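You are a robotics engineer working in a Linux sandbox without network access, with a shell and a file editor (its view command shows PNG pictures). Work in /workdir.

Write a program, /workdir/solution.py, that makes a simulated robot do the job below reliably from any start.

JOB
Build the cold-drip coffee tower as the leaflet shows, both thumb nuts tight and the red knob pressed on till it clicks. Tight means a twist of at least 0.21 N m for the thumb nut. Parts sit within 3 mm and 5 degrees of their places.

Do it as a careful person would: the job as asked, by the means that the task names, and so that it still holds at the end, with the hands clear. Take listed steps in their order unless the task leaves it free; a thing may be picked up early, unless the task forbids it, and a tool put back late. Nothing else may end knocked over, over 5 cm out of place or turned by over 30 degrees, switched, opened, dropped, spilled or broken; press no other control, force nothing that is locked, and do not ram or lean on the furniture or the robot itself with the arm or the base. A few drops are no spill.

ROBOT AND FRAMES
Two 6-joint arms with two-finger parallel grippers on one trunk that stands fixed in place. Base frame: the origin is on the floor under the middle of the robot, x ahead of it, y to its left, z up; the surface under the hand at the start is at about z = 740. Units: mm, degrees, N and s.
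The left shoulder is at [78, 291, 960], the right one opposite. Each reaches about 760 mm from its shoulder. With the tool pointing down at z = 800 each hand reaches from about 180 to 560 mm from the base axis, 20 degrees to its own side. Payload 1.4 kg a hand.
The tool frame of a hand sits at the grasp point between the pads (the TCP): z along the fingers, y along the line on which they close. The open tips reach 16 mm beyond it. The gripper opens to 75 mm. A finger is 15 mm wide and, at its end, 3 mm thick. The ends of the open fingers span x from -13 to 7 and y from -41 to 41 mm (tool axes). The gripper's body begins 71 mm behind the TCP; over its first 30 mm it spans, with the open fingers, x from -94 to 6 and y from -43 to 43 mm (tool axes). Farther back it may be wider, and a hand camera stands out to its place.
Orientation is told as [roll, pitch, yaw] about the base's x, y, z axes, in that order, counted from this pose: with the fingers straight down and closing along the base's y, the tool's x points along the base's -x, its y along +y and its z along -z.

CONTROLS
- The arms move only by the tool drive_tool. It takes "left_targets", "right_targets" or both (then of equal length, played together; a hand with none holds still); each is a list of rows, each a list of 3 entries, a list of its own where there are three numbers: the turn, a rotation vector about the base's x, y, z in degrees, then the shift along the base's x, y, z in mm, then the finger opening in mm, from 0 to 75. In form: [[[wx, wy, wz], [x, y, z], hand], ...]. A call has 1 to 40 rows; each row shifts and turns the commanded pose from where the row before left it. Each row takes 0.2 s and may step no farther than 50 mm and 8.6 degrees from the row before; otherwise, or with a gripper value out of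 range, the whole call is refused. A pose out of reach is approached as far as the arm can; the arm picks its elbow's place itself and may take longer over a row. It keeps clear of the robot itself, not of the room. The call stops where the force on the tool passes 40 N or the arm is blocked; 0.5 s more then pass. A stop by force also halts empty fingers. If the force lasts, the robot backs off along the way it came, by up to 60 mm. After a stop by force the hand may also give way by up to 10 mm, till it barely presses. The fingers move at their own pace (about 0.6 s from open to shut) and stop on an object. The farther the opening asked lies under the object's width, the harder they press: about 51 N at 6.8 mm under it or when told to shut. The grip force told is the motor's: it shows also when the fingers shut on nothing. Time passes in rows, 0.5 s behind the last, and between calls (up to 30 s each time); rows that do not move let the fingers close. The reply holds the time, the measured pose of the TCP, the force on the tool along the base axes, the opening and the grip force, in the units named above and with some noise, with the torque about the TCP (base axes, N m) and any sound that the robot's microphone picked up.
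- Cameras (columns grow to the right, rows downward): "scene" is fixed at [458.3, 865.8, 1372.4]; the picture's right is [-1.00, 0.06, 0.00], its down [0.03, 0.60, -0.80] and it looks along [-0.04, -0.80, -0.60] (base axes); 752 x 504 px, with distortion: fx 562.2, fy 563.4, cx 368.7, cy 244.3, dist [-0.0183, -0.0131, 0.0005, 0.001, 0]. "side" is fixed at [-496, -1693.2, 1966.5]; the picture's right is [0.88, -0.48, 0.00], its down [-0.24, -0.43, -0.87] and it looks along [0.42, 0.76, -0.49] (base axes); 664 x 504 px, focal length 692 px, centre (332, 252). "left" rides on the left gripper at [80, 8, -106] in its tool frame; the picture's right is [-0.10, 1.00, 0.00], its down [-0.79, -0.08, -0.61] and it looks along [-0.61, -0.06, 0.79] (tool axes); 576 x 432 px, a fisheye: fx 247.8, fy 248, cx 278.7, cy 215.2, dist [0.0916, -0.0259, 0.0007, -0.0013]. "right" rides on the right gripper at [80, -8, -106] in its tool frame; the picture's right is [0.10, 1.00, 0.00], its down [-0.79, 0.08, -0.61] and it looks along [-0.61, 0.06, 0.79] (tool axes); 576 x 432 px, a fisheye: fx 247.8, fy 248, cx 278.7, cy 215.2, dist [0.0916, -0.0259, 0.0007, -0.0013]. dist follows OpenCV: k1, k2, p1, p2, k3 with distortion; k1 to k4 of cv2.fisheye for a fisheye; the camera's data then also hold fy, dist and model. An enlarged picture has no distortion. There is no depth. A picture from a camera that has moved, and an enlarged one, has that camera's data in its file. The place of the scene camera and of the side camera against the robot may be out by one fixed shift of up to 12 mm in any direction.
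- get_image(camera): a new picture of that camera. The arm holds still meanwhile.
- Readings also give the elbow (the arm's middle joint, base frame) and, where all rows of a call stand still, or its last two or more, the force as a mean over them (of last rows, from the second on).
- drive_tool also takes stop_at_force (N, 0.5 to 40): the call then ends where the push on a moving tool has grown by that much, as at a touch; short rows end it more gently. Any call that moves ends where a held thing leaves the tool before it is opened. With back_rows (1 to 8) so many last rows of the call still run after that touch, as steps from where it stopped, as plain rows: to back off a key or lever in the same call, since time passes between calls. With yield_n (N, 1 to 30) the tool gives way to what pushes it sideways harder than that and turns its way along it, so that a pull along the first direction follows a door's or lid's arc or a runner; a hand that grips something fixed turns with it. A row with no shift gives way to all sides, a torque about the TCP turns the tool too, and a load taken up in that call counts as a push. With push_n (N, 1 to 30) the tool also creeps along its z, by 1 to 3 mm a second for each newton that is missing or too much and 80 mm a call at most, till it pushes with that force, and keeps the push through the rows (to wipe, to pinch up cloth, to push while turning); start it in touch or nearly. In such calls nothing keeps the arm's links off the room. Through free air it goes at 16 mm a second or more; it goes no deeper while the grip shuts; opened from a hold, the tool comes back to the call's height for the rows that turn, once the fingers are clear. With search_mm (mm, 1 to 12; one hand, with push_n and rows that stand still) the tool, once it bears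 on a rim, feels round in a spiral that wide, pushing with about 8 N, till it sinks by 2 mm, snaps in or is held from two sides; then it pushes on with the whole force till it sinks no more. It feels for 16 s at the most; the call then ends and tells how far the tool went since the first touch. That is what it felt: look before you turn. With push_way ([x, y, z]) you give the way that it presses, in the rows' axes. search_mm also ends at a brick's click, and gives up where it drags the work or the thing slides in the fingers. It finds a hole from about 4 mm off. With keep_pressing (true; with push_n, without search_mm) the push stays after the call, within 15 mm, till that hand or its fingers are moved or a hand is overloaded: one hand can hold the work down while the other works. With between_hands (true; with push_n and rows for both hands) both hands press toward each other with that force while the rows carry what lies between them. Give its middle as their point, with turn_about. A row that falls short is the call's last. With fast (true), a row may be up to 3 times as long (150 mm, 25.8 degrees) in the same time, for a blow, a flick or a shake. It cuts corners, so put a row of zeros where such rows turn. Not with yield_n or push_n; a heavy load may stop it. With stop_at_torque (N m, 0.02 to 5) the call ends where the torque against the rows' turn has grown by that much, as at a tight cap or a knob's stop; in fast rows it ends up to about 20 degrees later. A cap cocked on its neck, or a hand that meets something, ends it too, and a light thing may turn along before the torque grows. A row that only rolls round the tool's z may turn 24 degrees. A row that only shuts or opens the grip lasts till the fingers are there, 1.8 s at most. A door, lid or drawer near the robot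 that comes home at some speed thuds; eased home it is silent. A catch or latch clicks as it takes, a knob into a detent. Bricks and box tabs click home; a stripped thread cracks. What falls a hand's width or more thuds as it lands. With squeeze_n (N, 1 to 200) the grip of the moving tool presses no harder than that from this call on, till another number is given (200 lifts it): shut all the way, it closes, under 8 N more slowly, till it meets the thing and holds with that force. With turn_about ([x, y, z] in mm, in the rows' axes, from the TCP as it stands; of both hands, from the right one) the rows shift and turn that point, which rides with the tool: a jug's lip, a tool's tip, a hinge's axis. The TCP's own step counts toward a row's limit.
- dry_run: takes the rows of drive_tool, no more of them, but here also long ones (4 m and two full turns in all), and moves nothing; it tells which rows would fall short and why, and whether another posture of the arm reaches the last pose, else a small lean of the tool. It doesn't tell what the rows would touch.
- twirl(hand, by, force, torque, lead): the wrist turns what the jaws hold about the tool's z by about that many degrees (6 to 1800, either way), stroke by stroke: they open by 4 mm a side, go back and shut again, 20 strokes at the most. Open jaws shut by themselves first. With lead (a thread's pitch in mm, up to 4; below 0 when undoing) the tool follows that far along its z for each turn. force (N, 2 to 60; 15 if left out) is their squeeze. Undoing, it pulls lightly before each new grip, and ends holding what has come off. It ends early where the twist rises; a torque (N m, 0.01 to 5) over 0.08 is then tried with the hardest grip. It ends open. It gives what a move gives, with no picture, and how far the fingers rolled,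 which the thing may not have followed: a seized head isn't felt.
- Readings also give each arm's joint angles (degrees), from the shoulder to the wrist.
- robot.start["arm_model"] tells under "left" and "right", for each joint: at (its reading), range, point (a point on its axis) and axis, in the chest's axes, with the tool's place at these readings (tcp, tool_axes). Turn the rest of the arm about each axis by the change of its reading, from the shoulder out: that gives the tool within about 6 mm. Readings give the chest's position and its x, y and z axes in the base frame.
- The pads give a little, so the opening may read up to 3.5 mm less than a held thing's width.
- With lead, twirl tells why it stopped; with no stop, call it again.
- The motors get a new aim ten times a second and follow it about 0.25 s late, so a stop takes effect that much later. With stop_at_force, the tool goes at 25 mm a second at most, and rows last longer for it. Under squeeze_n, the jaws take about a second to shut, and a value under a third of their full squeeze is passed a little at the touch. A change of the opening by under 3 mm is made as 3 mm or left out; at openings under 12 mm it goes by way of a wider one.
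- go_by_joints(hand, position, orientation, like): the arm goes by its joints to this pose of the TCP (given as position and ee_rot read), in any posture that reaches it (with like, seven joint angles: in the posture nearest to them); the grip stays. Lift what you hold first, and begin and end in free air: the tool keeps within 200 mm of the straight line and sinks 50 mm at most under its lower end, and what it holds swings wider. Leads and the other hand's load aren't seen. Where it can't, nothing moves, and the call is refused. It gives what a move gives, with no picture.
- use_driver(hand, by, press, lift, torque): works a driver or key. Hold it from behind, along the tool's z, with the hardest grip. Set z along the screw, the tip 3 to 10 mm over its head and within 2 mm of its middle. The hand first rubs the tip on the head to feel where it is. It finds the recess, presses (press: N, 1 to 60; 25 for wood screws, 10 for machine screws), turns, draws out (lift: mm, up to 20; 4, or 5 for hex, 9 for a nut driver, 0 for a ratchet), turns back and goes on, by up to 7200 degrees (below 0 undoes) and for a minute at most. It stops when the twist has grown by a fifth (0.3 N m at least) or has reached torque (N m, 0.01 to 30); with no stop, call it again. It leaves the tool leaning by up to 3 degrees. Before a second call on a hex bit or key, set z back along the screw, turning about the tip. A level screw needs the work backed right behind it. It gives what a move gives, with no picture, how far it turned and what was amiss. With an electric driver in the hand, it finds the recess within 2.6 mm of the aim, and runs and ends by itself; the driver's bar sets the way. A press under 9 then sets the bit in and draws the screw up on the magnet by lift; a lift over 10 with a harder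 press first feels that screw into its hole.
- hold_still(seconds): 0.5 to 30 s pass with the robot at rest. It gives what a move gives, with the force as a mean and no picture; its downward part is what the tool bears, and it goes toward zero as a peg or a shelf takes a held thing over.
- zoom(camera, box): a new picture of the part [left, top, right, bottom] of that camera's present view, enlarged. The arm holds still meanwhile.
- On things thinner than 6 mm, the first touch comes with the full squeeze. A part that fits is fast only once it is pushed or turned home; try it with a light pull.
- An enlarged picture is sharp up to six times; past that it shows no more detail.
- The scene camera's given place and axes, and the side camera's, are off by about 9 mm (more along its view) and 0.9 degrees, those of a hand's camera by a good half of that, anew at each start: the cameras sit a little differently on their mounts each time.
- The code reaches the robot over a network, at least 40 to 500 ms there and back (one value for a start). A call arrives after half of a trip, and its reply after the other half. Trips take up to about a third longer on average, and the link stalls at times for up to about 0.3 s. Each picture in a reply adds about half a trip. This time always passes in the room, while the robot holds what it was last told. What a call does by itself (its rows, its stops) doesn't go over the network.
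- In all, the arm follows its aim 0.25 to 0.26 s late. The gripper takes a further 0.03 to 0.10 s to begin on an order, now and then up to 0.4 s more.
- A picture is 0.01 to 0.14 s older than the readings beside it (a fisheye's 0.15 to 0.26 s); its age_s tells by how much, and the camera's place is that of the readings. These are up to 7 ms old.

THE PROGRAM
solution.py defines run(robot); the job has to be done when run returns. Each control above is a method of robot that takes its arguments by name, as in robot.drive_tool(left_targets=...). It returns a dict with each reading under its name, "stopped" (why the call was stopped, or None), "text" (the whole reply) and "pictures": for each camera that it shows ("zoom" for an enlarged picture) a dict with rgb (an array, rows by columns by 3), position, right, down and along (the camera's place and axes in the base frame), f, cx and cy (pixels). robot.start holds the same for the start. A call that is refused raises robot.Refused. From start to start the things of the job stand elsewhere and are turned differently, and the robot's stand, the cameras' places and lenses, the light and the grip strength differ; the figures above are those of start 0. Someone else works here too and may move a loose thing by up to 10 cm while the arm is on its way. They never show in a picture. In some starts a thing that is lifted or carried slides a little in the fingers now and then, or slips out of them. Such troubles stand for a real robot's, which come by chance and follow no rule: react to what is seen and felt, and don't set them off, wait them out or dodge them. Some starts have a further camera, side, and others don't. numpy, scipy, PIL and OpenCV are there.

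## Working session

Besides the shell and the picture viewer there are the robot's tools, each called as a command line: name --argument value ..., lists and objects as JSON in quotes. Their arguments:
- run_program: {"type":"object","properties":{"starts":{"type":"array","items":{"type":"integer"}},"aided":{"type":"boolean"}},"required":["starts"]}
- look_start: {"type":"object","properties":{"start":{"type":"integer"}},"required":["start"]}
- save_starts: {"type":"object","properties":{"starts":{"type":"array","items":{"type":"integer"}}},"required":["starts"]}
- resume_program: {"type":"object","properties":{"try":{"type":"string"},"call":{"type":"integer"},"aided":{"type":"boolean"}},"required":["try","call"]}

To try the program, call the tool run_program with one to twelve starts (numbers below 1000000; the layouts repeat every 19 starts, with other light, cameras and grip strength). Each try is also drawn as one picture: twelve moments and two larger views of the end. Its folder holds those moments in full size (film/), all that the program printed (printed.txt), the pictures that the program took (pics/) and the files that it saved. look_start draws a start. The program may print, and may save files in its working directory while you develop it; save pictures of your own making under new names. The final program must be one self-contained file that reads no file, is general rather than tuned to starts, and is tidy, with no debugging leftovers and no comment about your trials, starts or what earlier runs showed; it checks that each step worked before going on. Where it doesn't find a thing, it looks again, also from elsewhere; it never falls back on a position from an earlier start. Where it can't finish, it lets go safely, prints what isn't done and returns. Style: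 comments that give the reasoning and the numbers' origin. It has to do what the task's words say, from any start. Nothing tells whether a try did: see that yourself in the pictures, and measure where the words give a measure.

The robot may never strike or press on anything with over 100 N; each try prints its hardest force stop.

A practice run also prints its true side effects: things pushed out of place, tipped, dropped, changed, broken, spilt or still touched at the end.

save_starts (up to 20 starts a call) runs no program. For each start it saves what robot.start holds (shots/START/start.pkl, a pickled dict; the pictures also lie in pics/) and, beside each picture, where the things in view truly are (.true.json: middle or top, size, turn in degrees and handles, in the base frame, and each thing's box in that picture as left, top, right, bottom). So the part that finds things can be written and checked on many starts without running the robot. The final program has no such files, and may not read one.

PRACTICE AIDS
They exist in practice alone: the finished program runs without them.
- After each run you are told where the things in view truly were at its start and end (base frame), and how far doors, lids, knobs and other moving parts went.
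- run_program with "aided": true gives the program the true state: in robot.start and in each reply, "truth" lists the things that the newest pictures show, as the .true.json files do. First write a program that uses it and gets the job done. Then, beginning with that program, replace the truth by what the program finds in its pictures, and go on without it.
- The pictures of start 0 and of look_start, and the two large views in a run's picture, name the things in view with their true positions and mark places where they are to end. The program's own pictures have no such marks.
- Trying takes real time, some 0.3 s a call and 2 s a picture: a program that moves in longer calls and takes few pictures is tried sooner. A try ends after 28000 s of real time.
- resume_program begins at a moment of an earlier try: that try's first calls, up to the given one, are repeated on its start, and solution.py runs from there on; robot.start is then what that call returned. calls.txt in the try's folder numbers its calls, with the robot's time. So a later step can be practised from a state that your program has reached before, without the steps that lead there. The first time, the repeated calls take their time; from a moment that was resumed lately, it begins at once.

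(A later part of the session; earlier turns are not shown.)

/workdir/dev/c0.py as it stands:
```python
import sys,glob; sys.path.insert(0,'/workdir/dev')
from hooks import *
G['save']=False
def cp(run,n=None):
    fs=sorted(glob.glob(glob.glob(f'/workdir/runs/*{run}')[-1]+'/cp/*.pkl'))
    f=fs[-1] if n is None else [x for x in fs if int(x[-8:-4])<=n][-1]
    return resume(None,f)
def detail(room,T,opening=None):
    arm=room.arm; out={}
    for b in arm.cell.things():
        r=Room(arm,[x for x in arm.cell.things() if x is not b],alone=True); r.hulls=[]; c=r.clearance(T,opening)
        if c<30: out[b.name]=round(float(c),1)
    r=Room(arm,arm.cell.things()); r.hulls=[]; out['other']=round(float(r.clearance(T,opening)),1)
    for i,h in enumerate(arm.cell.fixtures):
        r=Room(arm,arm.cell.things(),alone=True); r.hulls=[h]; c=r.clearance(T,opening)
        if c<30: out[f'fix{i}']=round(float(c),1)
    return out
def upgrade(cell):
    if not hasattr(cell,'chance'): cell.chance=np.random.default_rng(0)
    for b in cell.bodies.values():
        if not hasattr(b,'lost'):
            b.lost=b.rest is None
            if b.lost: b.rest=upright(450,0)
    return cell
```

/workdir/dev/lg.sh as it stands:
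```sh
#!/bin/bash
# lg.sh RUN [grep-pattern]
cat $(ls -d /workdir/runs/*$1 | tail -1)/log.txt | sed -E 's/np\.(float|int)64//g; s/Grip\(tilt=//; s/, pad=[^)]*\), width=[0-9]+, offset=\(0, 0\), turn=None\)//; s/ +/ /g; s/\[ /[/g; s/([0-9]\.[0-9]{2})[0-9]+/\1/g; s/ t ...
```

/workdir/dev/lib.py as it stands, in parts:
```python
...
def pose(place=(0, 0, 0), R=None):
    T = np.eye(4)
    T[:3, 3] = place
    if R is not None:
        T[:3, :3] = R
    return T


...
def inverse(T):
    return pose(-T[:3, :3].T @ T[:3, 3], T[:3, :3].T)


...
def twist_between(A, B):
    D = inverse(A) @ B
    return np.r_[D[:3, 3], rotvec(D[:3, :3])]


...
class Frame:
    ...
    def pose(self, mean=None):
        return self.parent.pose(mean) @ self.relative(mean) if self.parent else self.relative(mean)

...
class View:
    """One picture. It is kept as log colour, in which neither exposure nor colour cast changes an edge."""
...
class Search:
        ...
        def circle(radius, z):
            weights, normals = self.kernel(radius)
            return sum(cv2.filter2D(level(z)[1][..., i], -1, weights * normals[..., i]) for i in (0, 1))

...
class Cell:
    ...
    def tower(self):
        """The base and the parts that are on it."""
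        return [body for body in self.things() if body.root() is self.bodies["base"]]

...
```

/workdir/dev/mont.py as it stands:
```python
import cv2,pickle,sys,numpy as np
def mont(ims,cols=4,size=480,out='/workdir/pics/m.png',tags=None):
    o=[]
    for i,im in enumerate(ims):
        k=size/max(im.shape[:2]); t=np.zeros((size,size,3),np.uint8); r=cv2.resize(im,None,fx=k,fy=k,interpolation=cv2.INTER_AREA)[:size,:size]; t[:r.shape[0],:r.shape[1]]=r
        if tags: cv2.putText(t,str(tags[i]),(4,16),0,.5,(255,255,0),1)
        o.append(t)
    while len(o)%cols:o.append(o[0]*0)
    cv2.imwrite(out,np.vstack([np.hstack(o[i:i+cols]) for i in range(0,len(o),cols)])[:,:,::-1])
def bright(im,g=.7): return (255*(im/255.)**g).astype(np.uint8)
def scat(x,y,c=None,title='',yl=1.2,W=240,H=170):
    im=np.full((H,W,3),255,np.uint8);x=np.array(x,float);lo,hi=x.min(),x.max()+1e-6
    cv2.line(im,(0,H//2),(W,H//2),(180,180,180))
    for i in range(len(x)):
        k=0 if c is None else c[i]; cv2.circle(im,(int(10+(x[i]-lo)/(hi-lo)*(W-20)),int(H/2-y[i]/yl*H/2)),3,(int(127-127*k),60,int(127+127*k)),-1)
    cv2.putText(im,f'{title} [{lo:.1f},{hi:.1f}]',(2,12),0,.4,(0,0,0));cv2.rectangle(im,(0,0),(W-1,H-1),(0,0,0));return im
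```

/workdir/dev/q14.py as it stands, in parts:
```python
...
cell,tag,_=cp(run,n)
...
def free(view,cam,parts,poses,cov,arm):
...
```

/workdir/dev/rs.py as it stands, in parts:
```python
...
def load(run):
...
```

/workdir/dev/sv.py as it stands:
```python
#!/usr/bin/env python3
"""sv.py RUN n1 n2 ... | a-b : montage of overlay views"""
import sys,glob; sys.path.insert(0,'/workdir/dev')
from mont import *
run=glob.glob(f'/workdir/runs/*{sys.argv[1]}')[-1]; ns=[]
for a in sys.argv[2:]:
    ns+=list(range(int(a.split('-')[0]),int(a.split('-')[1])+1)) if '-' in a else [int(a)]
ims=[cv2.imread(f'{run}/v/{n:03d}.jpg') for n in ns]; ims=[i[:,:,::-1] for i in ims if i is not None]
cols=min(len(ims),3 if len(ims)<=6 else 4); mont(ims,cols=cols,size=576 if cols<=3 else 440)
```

```bash
cd /workdir; W=170 dev/lg.sh 037_start3 | grep -B7 'DONE long 2' | cut -c1-150;  W=170 dev/lg.sh 037_start5 | grep -B12 -A12 'TROUBLE fitting the long' | cut -c1-150; W=170 dev/lg.sh 037_start14 | grep -B16 -A12 'TROUBLE fitting the long' | cut -c1-150
```

```text
[138 r274] lowering [-3.74 0.46 52.24] [-2.58 0.01 -2.16] [-0.5 1.44 0.85]
[139 r277] lowering [-3.63 0.86 35.91] [-2.47 0.11 -3.79] [-0.41 1.55 1. ]
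[140 r279] lowering [-4.12 1.19 20.45] [-2.35 0.02 -4.63] [-1.25 2.48 1.8 ]
[141 r281] lowering [-4.22 0.31 17.5 ] [-2.55 -0.31 -2.68] [-2.14 5.4 5.12]
[142 r282] seated [-4.23 -0.3 -0.6 ] [-3.3, 6.4, 4.7]
[145 r289] check False [-0. -0. 0. 0. -0. -0.] [1.5 1.5 3. 3. 3. 1. ]
[147 r293] check True [0.01 0.16 -0.53 1.12 1.41 0. ] [0.71 0.52 0.65 0.31 0.43 1. ]
[147 r293] DONE long 2 truth [([539.0, 344.0, 800.0], -85.0, 0), ([290.0, 61.0, 808.0], -154.0, 0)] base [([292.0, -1.0, 852.0], -89.0, 0)]
[106 r236] lowering [-2.62 -0.86 116.62] [-2.91 -0.22 2.15] [-0.36 1.27 1.49]
[107 r239] lowering [-2.69 -1.04 102.3 ] [-2.69 -0.41 2.65] [-1.43 3.03 2.6 ]
[108 r242] lowering [-2.13 -0.18 86.64] [-1.97 0.4 1.86] [-1.69 2.85 2.91]
[109 r244] lowering [-2.24 -0.18 72.29] [-2.15 0.51 2.37] [0.1 0.28 0.69]
[110 r247] lowering [-2.07 0.19 55.09] [-1.53 0.71 0.07] [0.07 0.06 0.72]
[111 r249] lowering [-1.61 -0.38 40.98] [-1.71 0.52 0.88] [0.13 0.92 0.25]
[112 r251] lowering [-1.36 1.15 26.08] [-0.59 1.73 0.88] [0.11 -0.29 0.7 ]
[113 r254] lowering [-2.06 0.04 21.09] [-1.48 0.74 0.88] [0. 0.2 0.51]
[114 r256] STOPPED drive_tool stopped in row 4 (left hand): the force on the tool changed by as much as was asked; the commanded pose now lies on the 
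[114 r256] seated [-3.06 -0.67 -0.87] [-1.7, 3.4, 1.1]
[117 r261] check True [-4.29 -2.95 -3.12 -5.22 0.17 0.07] [1.01 1.06 2.47 0.64 0.63 0.99]
[119 r266] check False [-3.89 -3.71 -4.06 -4.71 0.69 -0.07] [1. 1.03 2.13 0.63 0.62 0.99]
[119 r266] TROUBLE fitting the long does not sit in its place
[121 r269] check True [1.62 -1.07 -1.72 1.34 1.36 -0.02] [0.59 0.71 0.63 0.52 0.46 1. ]
[121 r269] DONE long 2 truth [([496.0, 446.0, 800.0], -90.0, 0), ([288.0, 61.0, 808.0], 159.0, 0)] base [([292.0, -1.0, 852.0], 93.0, 0)]
[121 r269] CP long 1
[121 r269] plan long 1 20.3 left (68, tip=73, (15), (-60))
[124 r275] v 58 L long 1 ok q0.88 s0.4 n47 d[-1.1 1. 0.7] [0.1 0. -0.1]
[126 r279] v 59 L long 1 ok q1.00 s0.8 n145 d[0.8 -1.7 -0.6] [-0.1 -0.1 0.3]
[129 r281] take miss [-1.42 -0.7 -9.68]
[130 r282] take miss [1.25 -0.03 -3.73]
[131 r283] take miss [0.83 -0.33 0.6 ]
[132 r285] closed 16.4 [-0.83 -0.54 0.43 0.02 -0.84 0.28]
[137 r312] v 60 R base ok q0.81 s0.9 n180 d[-0.3 -0.3 0.4] [-0.2 0.1 0.3]
[137 r312] v 60 R long 1 ok q0.98 s2.2 n86 d[-2.8 -4.7 -2.5] [-0.5 0. 0.6]
[234 r641] lowering [-1.22 -0.61 100.39] [-0.77 0.29 0.55] [-0.43 0.73 1.38]
[235 r644] lowering [-0.94 -0.53 85.42] [-0.65 0.08 0.48] [0.25 0.27 0.34]
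[236 r646] lowering [-0.93 -0.39 71.03] [-0.63 0.08 1.01] [0.38 -0.12 0.62]
[237 r648] lowering [-0.9 -0.63 56.44] [-1.31 -0.33 1.34] [0.48 0.32 0.86]
[238 r651] lowering [-0.51 -0.05 41.34] [-0.58 -0.04 1.17] [0.66 -0.48 0.32]
[239 r653] lowering [-0.38 -0.3 26.13] [-0.46 -0.44 0.9 ] [0.46 -0.02 0.64]
[240 r655] lowering [-0.51 -0.38 21.8 ] [-0.59 -0.58 1.54] [0.52 0.19 0.91]
[241 r658] seated [-0.63 -0.59 -1.93] [-2.3, 3.7, 1.2]
[244 r664] v 96 R base ok q0.68 s0.7 n181 d[-0.4 0.5 -0.1] [0. 0. 0.2]
[244 r664] v 96 R base ok q0.72 s2.3 n181 d[9.1 -12.3 8.8] [-1.7 -0.9 0.2]
[244 r664] v 96 R base ok q0.82 s1.0 n155 d[4.9 -5.8 4.4] [-0.7 -0.6 -0.1]
[244 r664] v 96 R long 2 ok q0.68 s4.9 n88 d[-7.5 1.8 -14.6] [-7. -2.1 -0.4]
[244 r664] check True [-3.33 -2.45 -4.68 -7.79 -2.89 -0.19] [1. 1.02 2.43 0.53 0.58 0.99]
[246 r668] v 97 R base ok q0.80 s2.4 n566 d[-1.5 2.5 -0.9] [0.1 0.3 1.1]
[246 r668] v 97 R long 2 BAD q0.33 s3.3 n185 d[1.1 -1.8 3.3] [0.8 0.6 0.5]
[246 r668] check False [-3.1 -2.69 -5.55 -7.62 -2.75 -0.26] [0.99 1. 2.15 0.52 0.57 0.99]
[246 r668] TROUBLE fitting the long does not sit in its place
[248 r671] v 98 R base ok q0.86 s1.0 n550 d[-0.4 0.4 0.3] [0.1 -0. 0.1]
[248 r671] v 98 R long 2 ok q0.96 s0.7 n192 d[0.7 -0. -0.2] [1.1 1.1 0. ]
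[248 r671] check True [0.62 -0.01 -0.17 1.07 1.13 0. ] [0.73 0.5 0.59 0.35 0.5 1. ]
[248 r671] DONE long 2 truth [([570.0, 347.0, 800.0], -107.0, 0), ([284.0, 56.0, 808.0], 160.0, 0)] base [([285.0, -6.0, 852.0], -89.0, 0)]
[248 r671] CP long 1
[248 r671] plan long 1 20.1 left (68, tip=73, (0), (-60))
[251 r678] v 99 L long 1 ok q0.86 s0.4 n48 d[-0.5 -1.3 0.4] [0. 0. 0.5]
[253 r681] v 100 L long 1 ok q1.00 s0.6 n127 d[0.2 0.8 -0.3] [-0.1 -0.1 -0.3]
[253 r681] take miss [0.9 -1.01 -7.45]
[254 r683] take miss [0.84 0.4 1.54]
[255 r683] take miss [-0.45 -0.4 -0.38]
[256 r685] closed 16.0 [0.52 -0.39 -0.27 0.39 -0.32 0.15]
```

```bash
cd /workdir; python3 dev/sv.py 037_start14 94 95 96 97 98 | tail -1
```

```text
(no output)
```

View /workdir/pics/m.png

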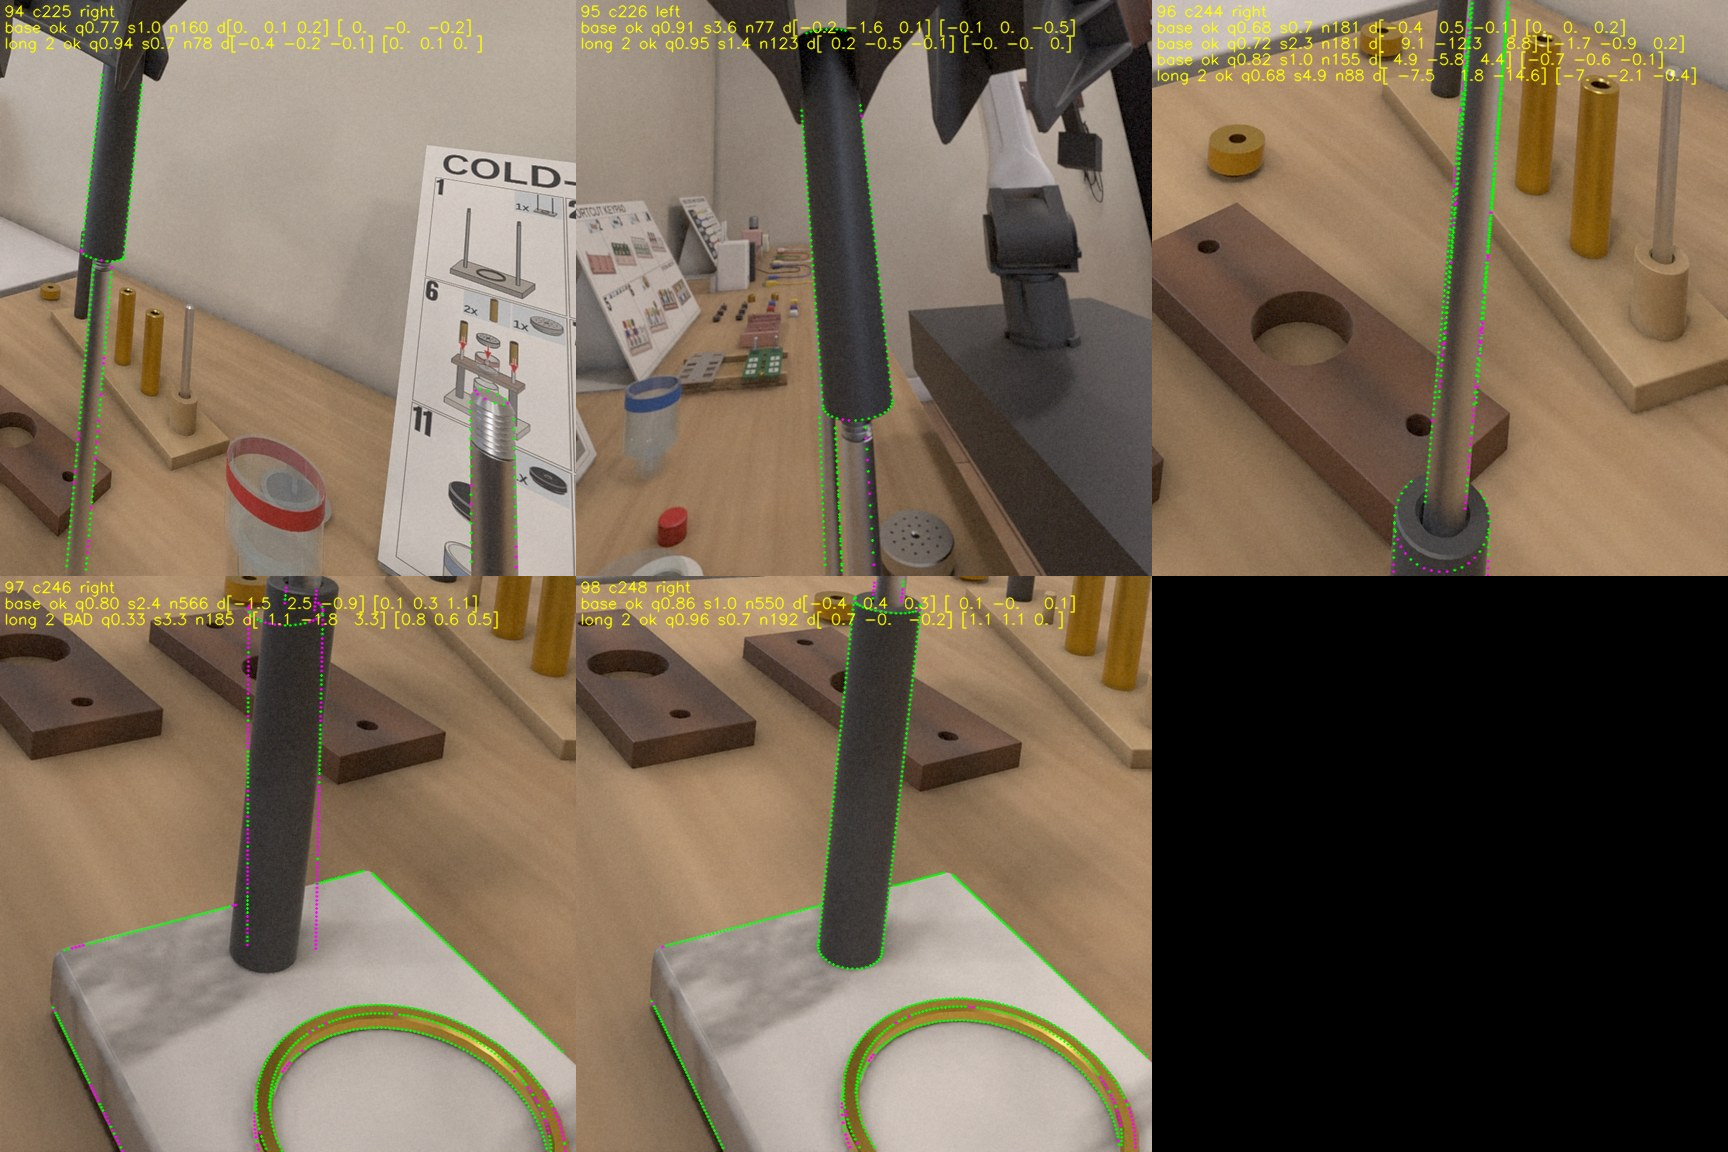

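```bash
cd /workdir; cat > dev/q15.py <<'E'
import sys; sys.path.insert(0,'/workdir/dev')
exec(open('/workdir/dev/q14.py').read().split("for v in sys.argv[4:]")[0])
for v in sys.argv[4:]:
    snap=pickle.load(open(f'runs/{run}/v/{int(v):03d}.pkl','rb')); arm=[a for a in cell.arms if a.side==snap['camera']][0]
    view=View(arm.camera,snap['picture'],{}); B=snap['bodies']
    cov=np.diag([3,3,3,1,1,1.])**2
    for b in cell.tower()[1:]: B[b.name]=B['base']@pose((STEPS[b.name].x,0,STEPS[b.name].foot))
    T0=inverse(snap['pose'])@B['base']
    for parts in ([cell.bodies['base']],cell.tower()):
        view.marks=[]
        Tb,Cb,qb=free(view,snap['pose'],parts,B,cov,arm.side)
        print(v,len(parts),round(qb,2),twist_between(T0,Tb),np.sqrt(np.diag(Cb)),'rms',G['rms'])
    im=(255*(snap['picture']['rgb']/255.)**.7).astype(np.uint8); im=cv2.resize(im,None,fx=2,fy=2,interpolation=cv2.INTER_CUBIC)
    for u,c in zip(*view.marks[-1]): cv2.circle(im,(int((u[0]*2+.5)*8),int((u[1]*2+.5)*8)),8,c,-1,cv2.LINE_AA,3)
    cv2.imwrite('pics/m.png',im[::-1,::-1,::-1])
    if name in [b.name for b in cell.tower()]:
        Ts,Cs,qs=free(view,snap['pose'],[cell.bodies[name]],B,cov*4,arm.side); print('  part',qs,twist_between(Tb@inverse(B['base'])@B[name],Ts),np.sqrt(np.diag(Cs)),G['rms'])
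E
python3 dev/q15.py 037_start14 248 'long 2' 97 98
```

```text
[('base', array([0., 0., 0.]), np.float64(0.0)), ('long 2', array([62.6, -0. , 17.8]), np.float64(1.6))]
97 1 0.93 [-1.77  1.4   1.72  0.47  0.04 -0.01] [0.55 0.44 0.53 0.16 0.14 0.15] rms 0.491333281277172
97 2 0.9 [-1.58  1.3   1.63  0.34  0.05  0.12] [0.49 0.38 0.43 0.12 0.16 0.15] rms 0.6146375956216114
  part 0.9407007325464631 [ 2.23 -1.21 -1.78  1.17  1.5  -0.04] [0.87 0.57 0.66 0.38 0.54 4.  ] 0.3967023106241828
98 1 0.93 [-1.45  1.11  1.4   0.44  0.09 -0.11] [0.51 0.42 0.5  0.14 0.15 0.16] rms 0.4859288397370075
98 2 0.9 [-1.16  0.94  1.21  0.28  0.09  0.04] [0.47 0.37 0.42 0.12 0.16 0.16] rms 0.595145314291202
  part 0.9456146256810899 [ 2.24 -1.22 -1.69  0.97  1.26  0.01] [0.86 0.57 0.65 0.37 0.54 4.  ] 0.38637733886616954
```

View /workdir/pics/m.png

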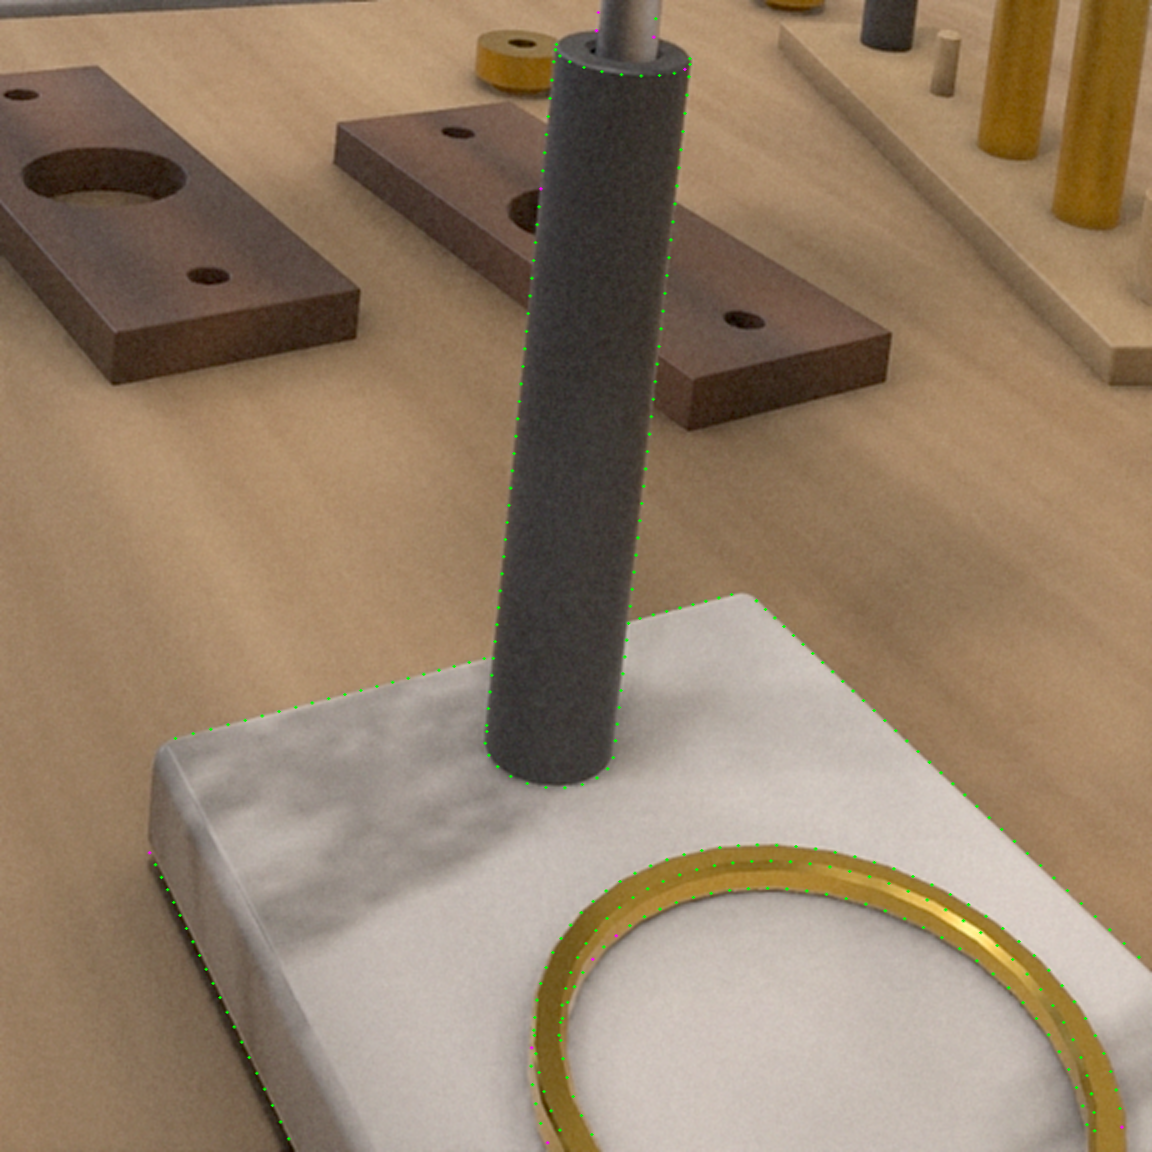

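```bash
cd /workdir; W=170 dev/lg.sh 037_start4 | grep -v ' v [0-9]' | awk '/CP shelf 2/{c++} c>=1' | head -90 | cut -c1-130; echo; W=170 dev/lg.sh 037_start31 | grep -v ' v [0-9]' | grep -B14 -A22 'TROUBLE fitting the shelf' | cut -c1-130
```

```text
[469 r950] CP shelf 2
[469 r950] plan shelf 2 17.1 left (25, tip=2.5, pad=(1.5, 0, 12), width=56, offset=(0, 0), turn=0), (-89.76), (-94.73))
[477 r965] take miss [0.44 -0.4 -7.64]
[478 r965] take miss [0.34 0.54 0.43]
[479 r967] closed 55.1 [0.3 0.33 -0.63 -1.05 -0.07 0.27]
[484 r981] inspect [-0.25 1.27 23.45] lean 0.1 yaw -0.6
[488 r987] inspect [2.35 -3.35 5.3 ] lean 1.0 yaw 0.1
[492 r993] inspect [0.12 0.84 4.37] lean 0.4 yaw 0.1
[493 r994] centre [-0.25 0.68 1.56]
[494 r995] centre [-0.68 1.17 0.22]
[495 r996] centre [-0.7 0.71 -0.9 ]
[496 r997] centre [-0.83 0.52 -1.01]
[497 r998] centre [0.51 -1.04 -0.49]
[498 r999] down [-0.88 -0.12 -6.08] [-0.21 -0.1 -0.24]
[500 r1002] inspect [-0.99 -0.04 -5.93] lean 1.9 yaw -0.1
[501 r1004] STOPPED drive_tool stopped in row 5 (left hand): the force on the tool changed by as much as was asked; the commanded 
[501 r1004] lowering [-0.11 0.27 212.74] [0. 0. 0.] [-0.2 0.86 13.45]
[502 r1006] TROUBLE fitting the shelf sticks on its way down
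[505 r1011] inspect [-0.71 -0.52 20.53] lean 2.2 yaw -0.2
[509 r1016] inspect [-0.37 -0.83 2.65] lean 0.2 yaw -0.1
[510 r1017] centre [0.31 -0.02 0.6 ]
[511 r1019] down [0.24 0.99 -6.03] [-1.39 1.13 -1.11]
[513 r1022] inspect [-0.48 0.7 -4.98] lean 1.0 yaw 0.1
[514 r1025] STOPPED drive_tool stopped in row 5 (left hand): the force on the tool changed by as much as was asked; the commanded 
[514 r1025] lowering [-1.1 0.33 213.01] [0. 0. 0.] [0.23 1.81 13.22]
[515 r1027] TROUBLE fitting the shelf sticks on its way down
[518 r1031] inspect [-0.3 -0.33 21.97] lean 0.9 yaw -0.1
[522 r1036] inspect [0.21 -0.31 2.3 ] lean 0.7 yaw 0.0
[523 r1039] down [0.93 -0.36 -3.1 ] [-1.76 2.48 1.97]
[525 r1042] inspect [0.44 -0.46 -1.27] lean 0.9 yaw 0.0
[528 r1046] inspect [0.58 -1.54 3.66] lean 1.0 yaw -0.0
[532 r1051] inspect [1.37 -0.35 4.87] lean 0.8 yaw -0.1
[533 r1052] centre [1.25 1.15 1.21]
[534 r1053] centre [-0.09 0.77 -0.28]
[535 r1054] centre [-0.29 -0.56 0.01]
[536 r1055] centre [-0.29 -0.56 0.01]
[537 r1056] centre [0.09 -0.05 0.01]
[538 r1058] down [-0.89 0.5 -6.75] [-0.42 0.69 -0.58]
[540 r1061] inspect [-1.08 0.21 -6.25] lean 1.5 yaw -0.2
[541 r1064] STOPPED drive_tool stopped in row 5 (left hand): the force on the tool changed by as much as was asked; the commanded 
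[541 r1064] lowering [0.37 -0.06 212.48] [0. 0. 0.] [0.42 1.01 14.41]
[542 r1065] TROUBLE fitting the shelf sticks on its way down
[543 r1067] TROUBLE shelf 2 the shelf sticks on its way down truth [([292.0, -1.0, 864.0], -94.0, 0), ([291.0, 0.0, 991.0], -94.0,
[543 r1067] CP shelf 2
[547 r1076] STOPPED drive_tool stopped in row 5 (left hand): the force on the tool changed by as much as was asked; the commanded 
[547 r1076] set down at [419.28 120.7 739.92] 0.89
[550 r1079] plan shelf 2 18.1 left (25, tip=2.5, pad=(1.5, 0, 12), width=56, offset=(0, 0), turn=0), (-90.04), (-94.19))
[557 r1086] take miss [-0.29 0.09 -7.58]
[558 r1087] take miss [-0.57 0.37 -1.44]
[559 r1089] take miss [-1.68 0.14 0.69]
[561 r1091] closed 55.1 [-0.21 -1.27 -0.54 -0.57 0.06 0.35]
[565 r1102] inspect [-2.92 1.71 20.81] lean 0.6 yaw -0.1
[569 r1106] inspect [0.73 -1.11 4.28] lean 0.5 yaw 0.0
[570 r1108] centre [1.3 -0.46 2.08]
[571 r1108] centre [1.38 -1.05 1.77]
[572 r1109] centre [0.34 -0.38 0.34]
[573 r1110] centre [-0.07 0.27 -0.47]
[574 r1111] down [-0.36 0.3 -6.27] [-0.32 0.45 -0.37]
[576 r1114] inspect [-0.13 0.44 -5.64] lean 1.2 yaw 0.0
[577 r1116] STOPPED drive_tool stopped in row 5 (left hand): the force on the tool changed by as much as was asked; the commanded 
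[577 r1116] lowering [1.17 0.72 212.61] [0. 0. 0.] [-0.44 1.38 15.31]
[578 r1117] TROUBLE fitting the shelf sticks on its way down
[581 r1122] inspect [-1.33 0.13 21.34] lean 0.8 yaw -0.1
[585 r1128] inspect [-0.78 0.26 3.22] lean 0.2 yaw -0.0
[586 r1129] centre [-0.39 0.37 0.75]
[587 r1130] centre [-0.05 -0.27 0.67]
[588 r1132] down [1.41 0.68 -6.8 ] [-1.89 1.58 -1.17]
[590 r1135] inspect [0.46 -0.22 -6.2 ] lean 1.4 yaw 0.1
[591 r1140] lowering [-0.67 -0.14 203.96] [-0.67 -0.2 -1.92] [1.31 -1.68 0.12]
[592 r1142] lowering [-0.15 0.41 201.93] [-0.06 0.35 -0.05] [0.68 -1.37 3.33]
[593 r1145] seated [0.57 0.02 0.34] [-2.1, 1.6, 4.8]
[597 r1150] check True [0.2 -0.14 0.76 -0. 0.08 0.12] [0.13 0.12 0.1 0.14 0.08 0.11]
[597 r1150] DONE shelf 2 truth [([292.0, -1.0, 864.0], -94.0, 0), ([293.0, 0.0, 946.0], -94.0, 0)] base [([292.0, -1.0, 852.0], 86
[597 r1150] CP collar
[597 r1150] plan collar 17.6 right (30, tip=8.5, (-30), (75))
[603 r1162] take miss [-0.62 -1.14 -8.22]
[604 r1163] take miss [-1.25 0.81 0.96]
[605 r1164] take miss [-0.95 0.32 0.95]
[607 r1166] closed 54.9 [0.19 -0.3 -0.85 -0. -0.98 -0.15]
[613 r1188] inspect [0.78 3.36 23.4 ] lean 0.9 yaw 20.4
[617 r1193] inspect [0.69 3.21 5.99] lean 0.3 yaw 20.0
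[618 r1194] centre [-0.37 0.33 1.1 ]
[619 r1195] centre [-0.72 -0.21 0.19]
[620 r1196] centre [-0.6 0.19 0.19]
[621 r1197] centre [-0.35 -0.05 -0.51]
[622 r1199] down [0.61 -0.18 -5.88] [-1.39 -0.67 -0.42]
[624 r1204] inspect [0.1 0.65 -5.74] lean 1.6 yaw 19.7
[625 r1207] lowering [0.91 -0.27 205.51] [0.1 -0.26 -1.43] [0.77 1.11 1.39]
[626 r1209] seated [-0.36 0.5 -0. ] [-2.2, -2.1, 0.6]
[630 r1214] check True [0.69 -0.01 0.17 -0.45 -0.03 -0.01] [0.15 0.09 0.08 0.16 0.15 1. ]

[252 r509] take miss [-2.4 0.27 -0.94]
[254 r511] closed 55.0 [0.57 -1.18 0.4 -1.05 -0.87 0.34]
[260 r535] inspect [0.75 -1.27 21.76] lean 0.3 yaw -0.8
[264 r540] inspect [3.16 -2.7 6.05] lean 0.8 yaw 0.4
[267 r544] inspect [0.74 -0.86 4.45] lean 0.1 yaw 0.3
[268 r546] centre [-2.21 2.15 -1.33]
[269 r547] centre [-0.19 -0.64 2.04]
[270 r548] centre [-0.51 -0.29 1.56]
[271 r549] centre [0.48 0.09 -0.5 ]
[272 r550] centre [0.48 0.09 -0.5 ]
[273 r551] down [-1.41 0.31 -5.54] [-0.27 0.26 -0.41]
[275 r554] inspect [-0.63 -0.72 -4.56] lean 1.6 yaw 0.2
[276 r556] STOPPED drive_tool stopped in row 5 (left hand): the force on the tool changed by as much as was asked; the commanded p
[276 r556] lowering [-1. 1.07 212.88] [0. 0. 0.] [0.32 0.77 15.79]
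[277 r558] TROUBLE fitting the shelf sticks on its way down
[280 r562] inspect [0.45 -0.8 20.13] lean 1.4 yaw 0.2
[284 r568] inspect [0.28 -1.2 2.56] lean 0.6 yaw 0.2
[285 r569] centre [-0.09 -0.42 0.18]
[286 r570] down [-0.56 -0.31 -3.81] [-1.09 1.05 -1.21]
[288 r573] inspect [0.26 -1.08 -2.24] lean 0.8 yaw 0.2
[291 r578] inspect [0.51 -1.61 3.55] lean 0.7 yaw 0.2
[295 r582] inspect [0.37 -0.37 6.55] lean 0.5 yaw 0.1
[296 r584] centre [0.97 0.54 1.38]
[297 r585] centre [-0.02 -0.45 1.26]
[298 r586] centre [-0.15 0.43 -1.65]
[299 r587] centre [0.33 0.32 -0.16]
[300 r589] down [-0.19 0.56 -6.11] [-1.13 1.31 -1.12]
[302 r592] inspect [0.05 -0.34 -5.73] lean 1.6 yaw -0.1
[303 r593] lowering [-1.01 1.15 201.86] [-0.94 1.16 -1.71] [1.56 -1.28 -0.06]
[304 r596] lowering [-0.9 1.14 186.49] [-0.77 1.07 -2.29] [1.55 -1.67 0.31]
[305 r598] lowering [-0.97 1.27 171.6 ] [-0.79 1.17 -2.37] [1.59 -1.47 -0.2 ]
[306 r600] lowering [-1.38 0.77 159.17] [-1.11 0.58 -0.05] [0.58 -0.08 0.14]
[307 r602] lowering [-1.14 0.81 144.93] [-0.94 0.68 0.57] [0.28 -0.58 0.45]
[308 r604] lowering [-1.34 0.61 128.8 ] [-1.06 0.28 -0.81] [-0.05 0.02 0.32]
[309 r605] lowering [-1.58 0.43 119.34] [-1.35 0.09 -0.36] [0.38 -0.75 3.25]
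[310 r607] seated [-0.86 0.81 -0.72] [-1.4, -0.3, 3.6]
[314 r613] check True [-0.37 0.45 0.17 -0.12 -0.24 -0.17] [0.13 0.08 0.11 0.14 0.09 0.07]
```

```bash
cd /workdir; W=170 dev/lg.sh 037_start17 | grep -v ' v [0-9]' | grep -B12 -A6 'TROUBLE fitting the long' | cut -c1-130; echo;  W=170 dev/lg.sh 037_start31 | grep -v ' v [0-9]' | grep -v centre | grep -B46 -A12 'TROUBLE fitting the nut' | cut -c1-130; python3 dev/q11.py 037_start31 037_start4 037_start5 037_start13 037_start16 037_start17
```

```text
[276 r672] inspect [-1.13 2.27 0.6 ] lean 1.3 yaw -73.0
[279 r677] inspect [-0.23 -0.91 6.67] lean 0.4 yaw -73.8
[280 r679] centre [0.92 1.13 1.04]
[281 r680] centre [0.09 -1.01 -0.97]
[282 r682] centre [-0.82 0. -0.66]
[283 r683] centre [-0.34 -0.41 -0.67]
[284 r684] centre [-0.51 0.2 0.23]
[285 r686] down [1.09 -0.63 -5.25] [0.04 -0.44 0.5 ]
[287 r689] inspect [-0.21 -2.56 -5.13] lean 2.7 yaw -73.9
[288 r692] lowering [0.59 -1.43 204.78] [0.59 1.14 0.68] [0.9 -0.1 0.4]
[289 r694] lowering [0.78 -1.15 189.59] [0.39 1.12 0.22] [0.91 -2.03 1.5 ]
[290 r696] lowering [1.74 5.65 186.52] [-0.2 4.01 12.05] [-1.2 -7.73 10.29]
[291 r698] TROUBLE fitting the long sticks on its way down
[294 r706] inspect [0.37 4.99 17.67] lean 2.1 yaw -74.2
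[298 r712] inspect [-1.83 -0.9 4.13] lean 1.0 yaw -74.4
[299 r713] centre [-0.1 0.63 -0.01]
[300 r714] centre [0.5 0.35 0.11]
[301 r715] centre [0.65 0.35 0.31]
[302 r716] centre [2.09 -0.43 0.62]

[626 r1185] inspect [-0.22 0.12 -2.95] lean 0.6 yaw -38.8
[629 r1190] inspect [0.32 -0.87 4.46] lean 0.6 yaw -38.9
[632 r1195] down [1.31 0.64 -5.76] [-1.61 -1.75 -1.3 ]
[634 r1198] inspect [0.49 -0.09 -5.22] lean 0.8 yaw -38.9
[635 r1201] lowering [-0.35 0.66 205.97] [-0.14 0.65 -1.03] [1.58 1.12 3.36]
[636 r1205] seated [-0.02 0.94 0.25] [-1.2, -1.9, 2.6]
[640 r1212] check True [0.27 -0.51 0.12 -0.16 -0.05 -0. ] [0.14 0.11 0.09 0.16 0.15 1. ]
[640 r1212] DONE collar truth [([307.0, 1.0, 953.0], 120.0, 0)] base [([306.0, 1.0, 852.0], -96.0, 0)]
[640 r1212] CP nut 1
[640 r1213] plan nut 1 14.9 left (0, tip=4.5, (0), (60))
[647 r1226] take miss [0.64 0.01 -7.86]
[648 r1227] take miss [-0.18 -0.31 0.11]
[649 r1229] closed 26.9 [0.18 -0.31 -0.11 0.13 -1.45 -0.18]
[650 r1230] stroke 70 -80
[655 r1253] inspect [2.47 0.29 22.97] lean 0.2 yaw -24.9
[659 r1259] inspect [-0.25 0.05 3.83] lean 0.4 yaw -24.3
[665 r1267] down [0.16 0.1 -2.05] [0.29 1.98 2.14]
[667 r1271] inspect [-0.42 -0.77 -0.79] lean 1.1 yaw -24.4
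[670 r1277] inspect [-0.78 -0.32 3.39] lean 0.4 yaw -24.3
[674 r1282] down [0.72 0.01 -1.72] [-1.43 1.97 -0.1 ]
[676 r1285] inspect [-0.18 -0.69 -1.28] lean 1.3 yaw -24.3
[679 r1289] inspect [-0.95 -0.35 2.61] lean 0.6 yaw -24.3
[683 r1294] down [-0.52 -1.38 -2.06] [-1.03 2.29 0.93]
[685 r1297] inspect [-0.13 -0.77 -1.09] lean 1.2 yaw -24.4
[688 r1302] inspect [-0.56 -0.36 1.94] lean 0.6 yaw -24.3
[690 r1304] down [1.55 0.77 -1.88] [-1.15 0.31 -0.33]
[692 r1307] inspect [-0.04 -1.1 -0.66] lean 1.0 yaw -24.2
[695 r1312] inspect [-1.11 -0.07 4.4 ] lean 0.1 yaw -24.3
[701 r1319] down [-0.38 -0.9 -1.48] [0.66 0.62 3.42]
[703 r1322] inspect [-0.33 -0.92 -0.93] lean 1.0 yaw -24.4
[706 r1327] inspect [-1.08 -0.23 2.53] lean 0.4 yaw -24.3
[711 r1334] down [0.45 -0.61 -2.38] [-1.11 2.58 4.09]
[713 r1337] inspect [0.32 -0.54 -1.63] lean 1.8 yaw -24.2
[716 r1342] inspect [0.96 -0.92 1.75] lean 0.7 yaw -24.2
[719 r1347] down [0.09 0.53 -2.73] [-0.61 1.65 -0.01]
[721 r1350] inspect [-0.1 0.04 -2.06] lean 1.0 yaw -24.3
[724 r1356] inspect [0.3 -0.32 2.35] lean 0.3 yaw -24.2
[727 r1360] down [-2.11 -0.55 -1.07] [-0.81 2.1 2.78]
[729 r1364] inspect [-2.5 -1.03 0.22] lean 0.9 yaw -24.6
[732 r1369] inspect [-2.53 -1.11 2.62] lean 0.5 yaw -24.6
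[737 r1375] down [0.91 0.62 -2.53] [0.42 0.76 3.72]
[739 r1378] inspect [-0.36 -0.83 -0.96] lean 1.3 yaw -24.1
[742 r1383] inspect [0.02 -0.81 1.07] lean 0.8 yaw -24.1
[745 r1387] down [-2.29 0.97 -0.91] [-1.24 1.6 3.06]
[747 r1390] inspect [-2.24 1.05 0.41] lean 1.1 yaw -24.1
[750 r1394] inspect [-2.11 1.13 4.12] lean 0.4 yaw -24.1
[750 r1394] TROUBLE fitting the nut does not go in
[753 r1399] inspect [-1.48 0.68 20.19] lean 1.3 yaw -24.1
[757 r1403] inspect [0.12 -0.38 4.08] lean 1.0 yaw -24.1
[761 r1411] down [0.86 0.66 -3.93] [-1.29 1.41 0.31]
[763 r1414] inspect [0.05 0.04 -3.49] lean 1.2 yaw -24.1
[767 r1439] sweep 10 0 [1.24 -1.18 0.53] -0.01 37.8
[769 r1442] nut at [62.17 -0.03 220.12] 0 84.33
[772 r1455] sweep 0 150 [1.13 -1.75 0.65] 0.05 26.9
[774 r1460] sweep 150 0 [1.39 -1.12 0.49] -0.01 37.9
[776 r1462] nut at [62.05 -0.03 219.55] 150 83.70
[779 r1477] sweep 0 150 [-1.62 0.42 0.89] 0.04 26.9
[781 r1481] sweep 150 0 [1.73 -0.94 0.34] -0.02 37.9
[783 r1483] nut at [62.09 -0.02 219.14] 300 83.21
long 2     31:[-1.  0.3 0.3]2 t4:[0.1 -0.1 1. ]2 t5:[1.3 1.2 0.1]7 13:[0.7 -0.3 0.6]2 16:[0.7 -1.  0.1]2 17:[0.4 -0.8 2.1]5
long 1     31:[-0.2 -1.1 0.9]2 t4:[-0.3 -0.9 1.7]2 t5:[0.3 0.7 0.5]6 13:[1.2 -0.3 1. ]6 16:[0.5 -1.3 1.7]5 17:[1.3 -1.3 1.1]19
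carafe     31:[0. -1.7 0.1]2 t4:[0. -0.7 1.4]1 t5:[1.1 0.6 0.2]3 13:[1.1 1.4 0.1]2 16:[1.1 -0.6 1. ]1 17:[-0.1 0.3 1.5]1
shelf 1    31:[-0.6 -0.4 1.3 0. ]12 t4:[0.  0.1 -0.  0.1]2 t5:[1.2 0.1 0.8 0.1]2 13:[-0.7 0.5 1.6 -0.5]14 16:[0.2 0.1 -0.3 -0.7]2 17:[-0.4 0.4 1.1 0.1]5
cup        31:[-1.4 0.3 1. ]2 t4:[-0.5 -0.9 1.3]2 t5:[0. -0.6 1.5]2 13:[0.1 0.6 1.9]6 16:[0.2 -0.5 0.8]2 17:[0. -0.9 0.7]5
mesh       31:[-0.3 -0.6 0. ]2 t4:[-1.2 -0.6 0.9]2 t5:[-0.1 -0.6 1.3]3 13:[-0.3 -0.1 1.1]2 16:[0.3 -0.8 0.2]2 17:[-1. -0.1 0.5]2
short 2    31:[-0.6 0.1 1.1]2 t4:[0.6 0.4 1.6]2 t5:[0.1 -0.1 1.9]8 13:[0.4 0.3 1.5]2 16:[1.4 1.2 0.9]5 17:[-0.2 1.2 1.3]6
short 1    31:[0.2 -0.7 0.8]33 t4:[-0.5 -0.  0.8]6 t5:[0.2 -0.3 0.5]2 13:[-0.3 0.4 1.4]2 16:[1.2 0.2 1.1]2 17:[-0.9 0.7 1.4]10
disc       31:[-0.3 0.2 0.8]3 t4:[-1. -0.1 0.7]2 t5:[-1. -0.6 0.2]5 13:[0.7 1.5 1.3]2 16:[0.2 -0.2 1.2]2 17:[-1.3 0.8 1. ]2
shelf 2    31:[1. 0.6 1. 0.3]2 t4:[-0.3 -0.8 1.2 0. ]18 t5:[0.3 -0.  1.3 -0.1]2 13:[0.7 0.8 1.5 0.2]3 16:[1.5 0.1 0.9 0.1]2 17:[-1.1 1.2 1.2 -0. ]2
collar     31:[-0.1 -0.2 1. ]10 t4:[0.3 -1.1 1. ]2 t5:[-0. -0.1 1.2]10 13:[-0.7 0.1 2. ]3 16:[0.4 -0.3 1.7]2 17:[-1.9 0.9 0.7]2
nut 1      31:[-0.1 0.1 0.9]48 13:[0.7 1. 2. ]16 16:[0.1 0.7 1. ]14
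nut 2      t4:[0.2 0.1 1.3]6 t5:[0.2 -0.1 1.4]4 17:[0.3 0.3 0.8]6
reservoir  31:[1.3 0.7 1.2]2 t4:[0.5 0. 1.3]8 t5:[-0.4 1.5 1.6]2 13:[0.4 2.4 1.9]8 16:[0.4 0.6 1.7]4 17:[0.2 0.9 1.7]2
valve      31:[1.2 -0.3 0.4]2 t4:[-0.1 0.5 -0.1]2 t5:[-0.4 -0.5 0. ]10 13:[0.9 1.7 1.9]4 16:[0.2 0.3 1.4]4 17:[0.3 1.7 -0.4]2
lid        31:[2.5 -1.1 1.1]8 t4:[1.4 -0.  1.4]6 t5:[-0.3 -0.2 1.6]16 13:[0.8 0.9 1.7]3 16:[-1.2 1.6 1.6]12 17:[1.2 -0.1 0.5]2
knob       
```

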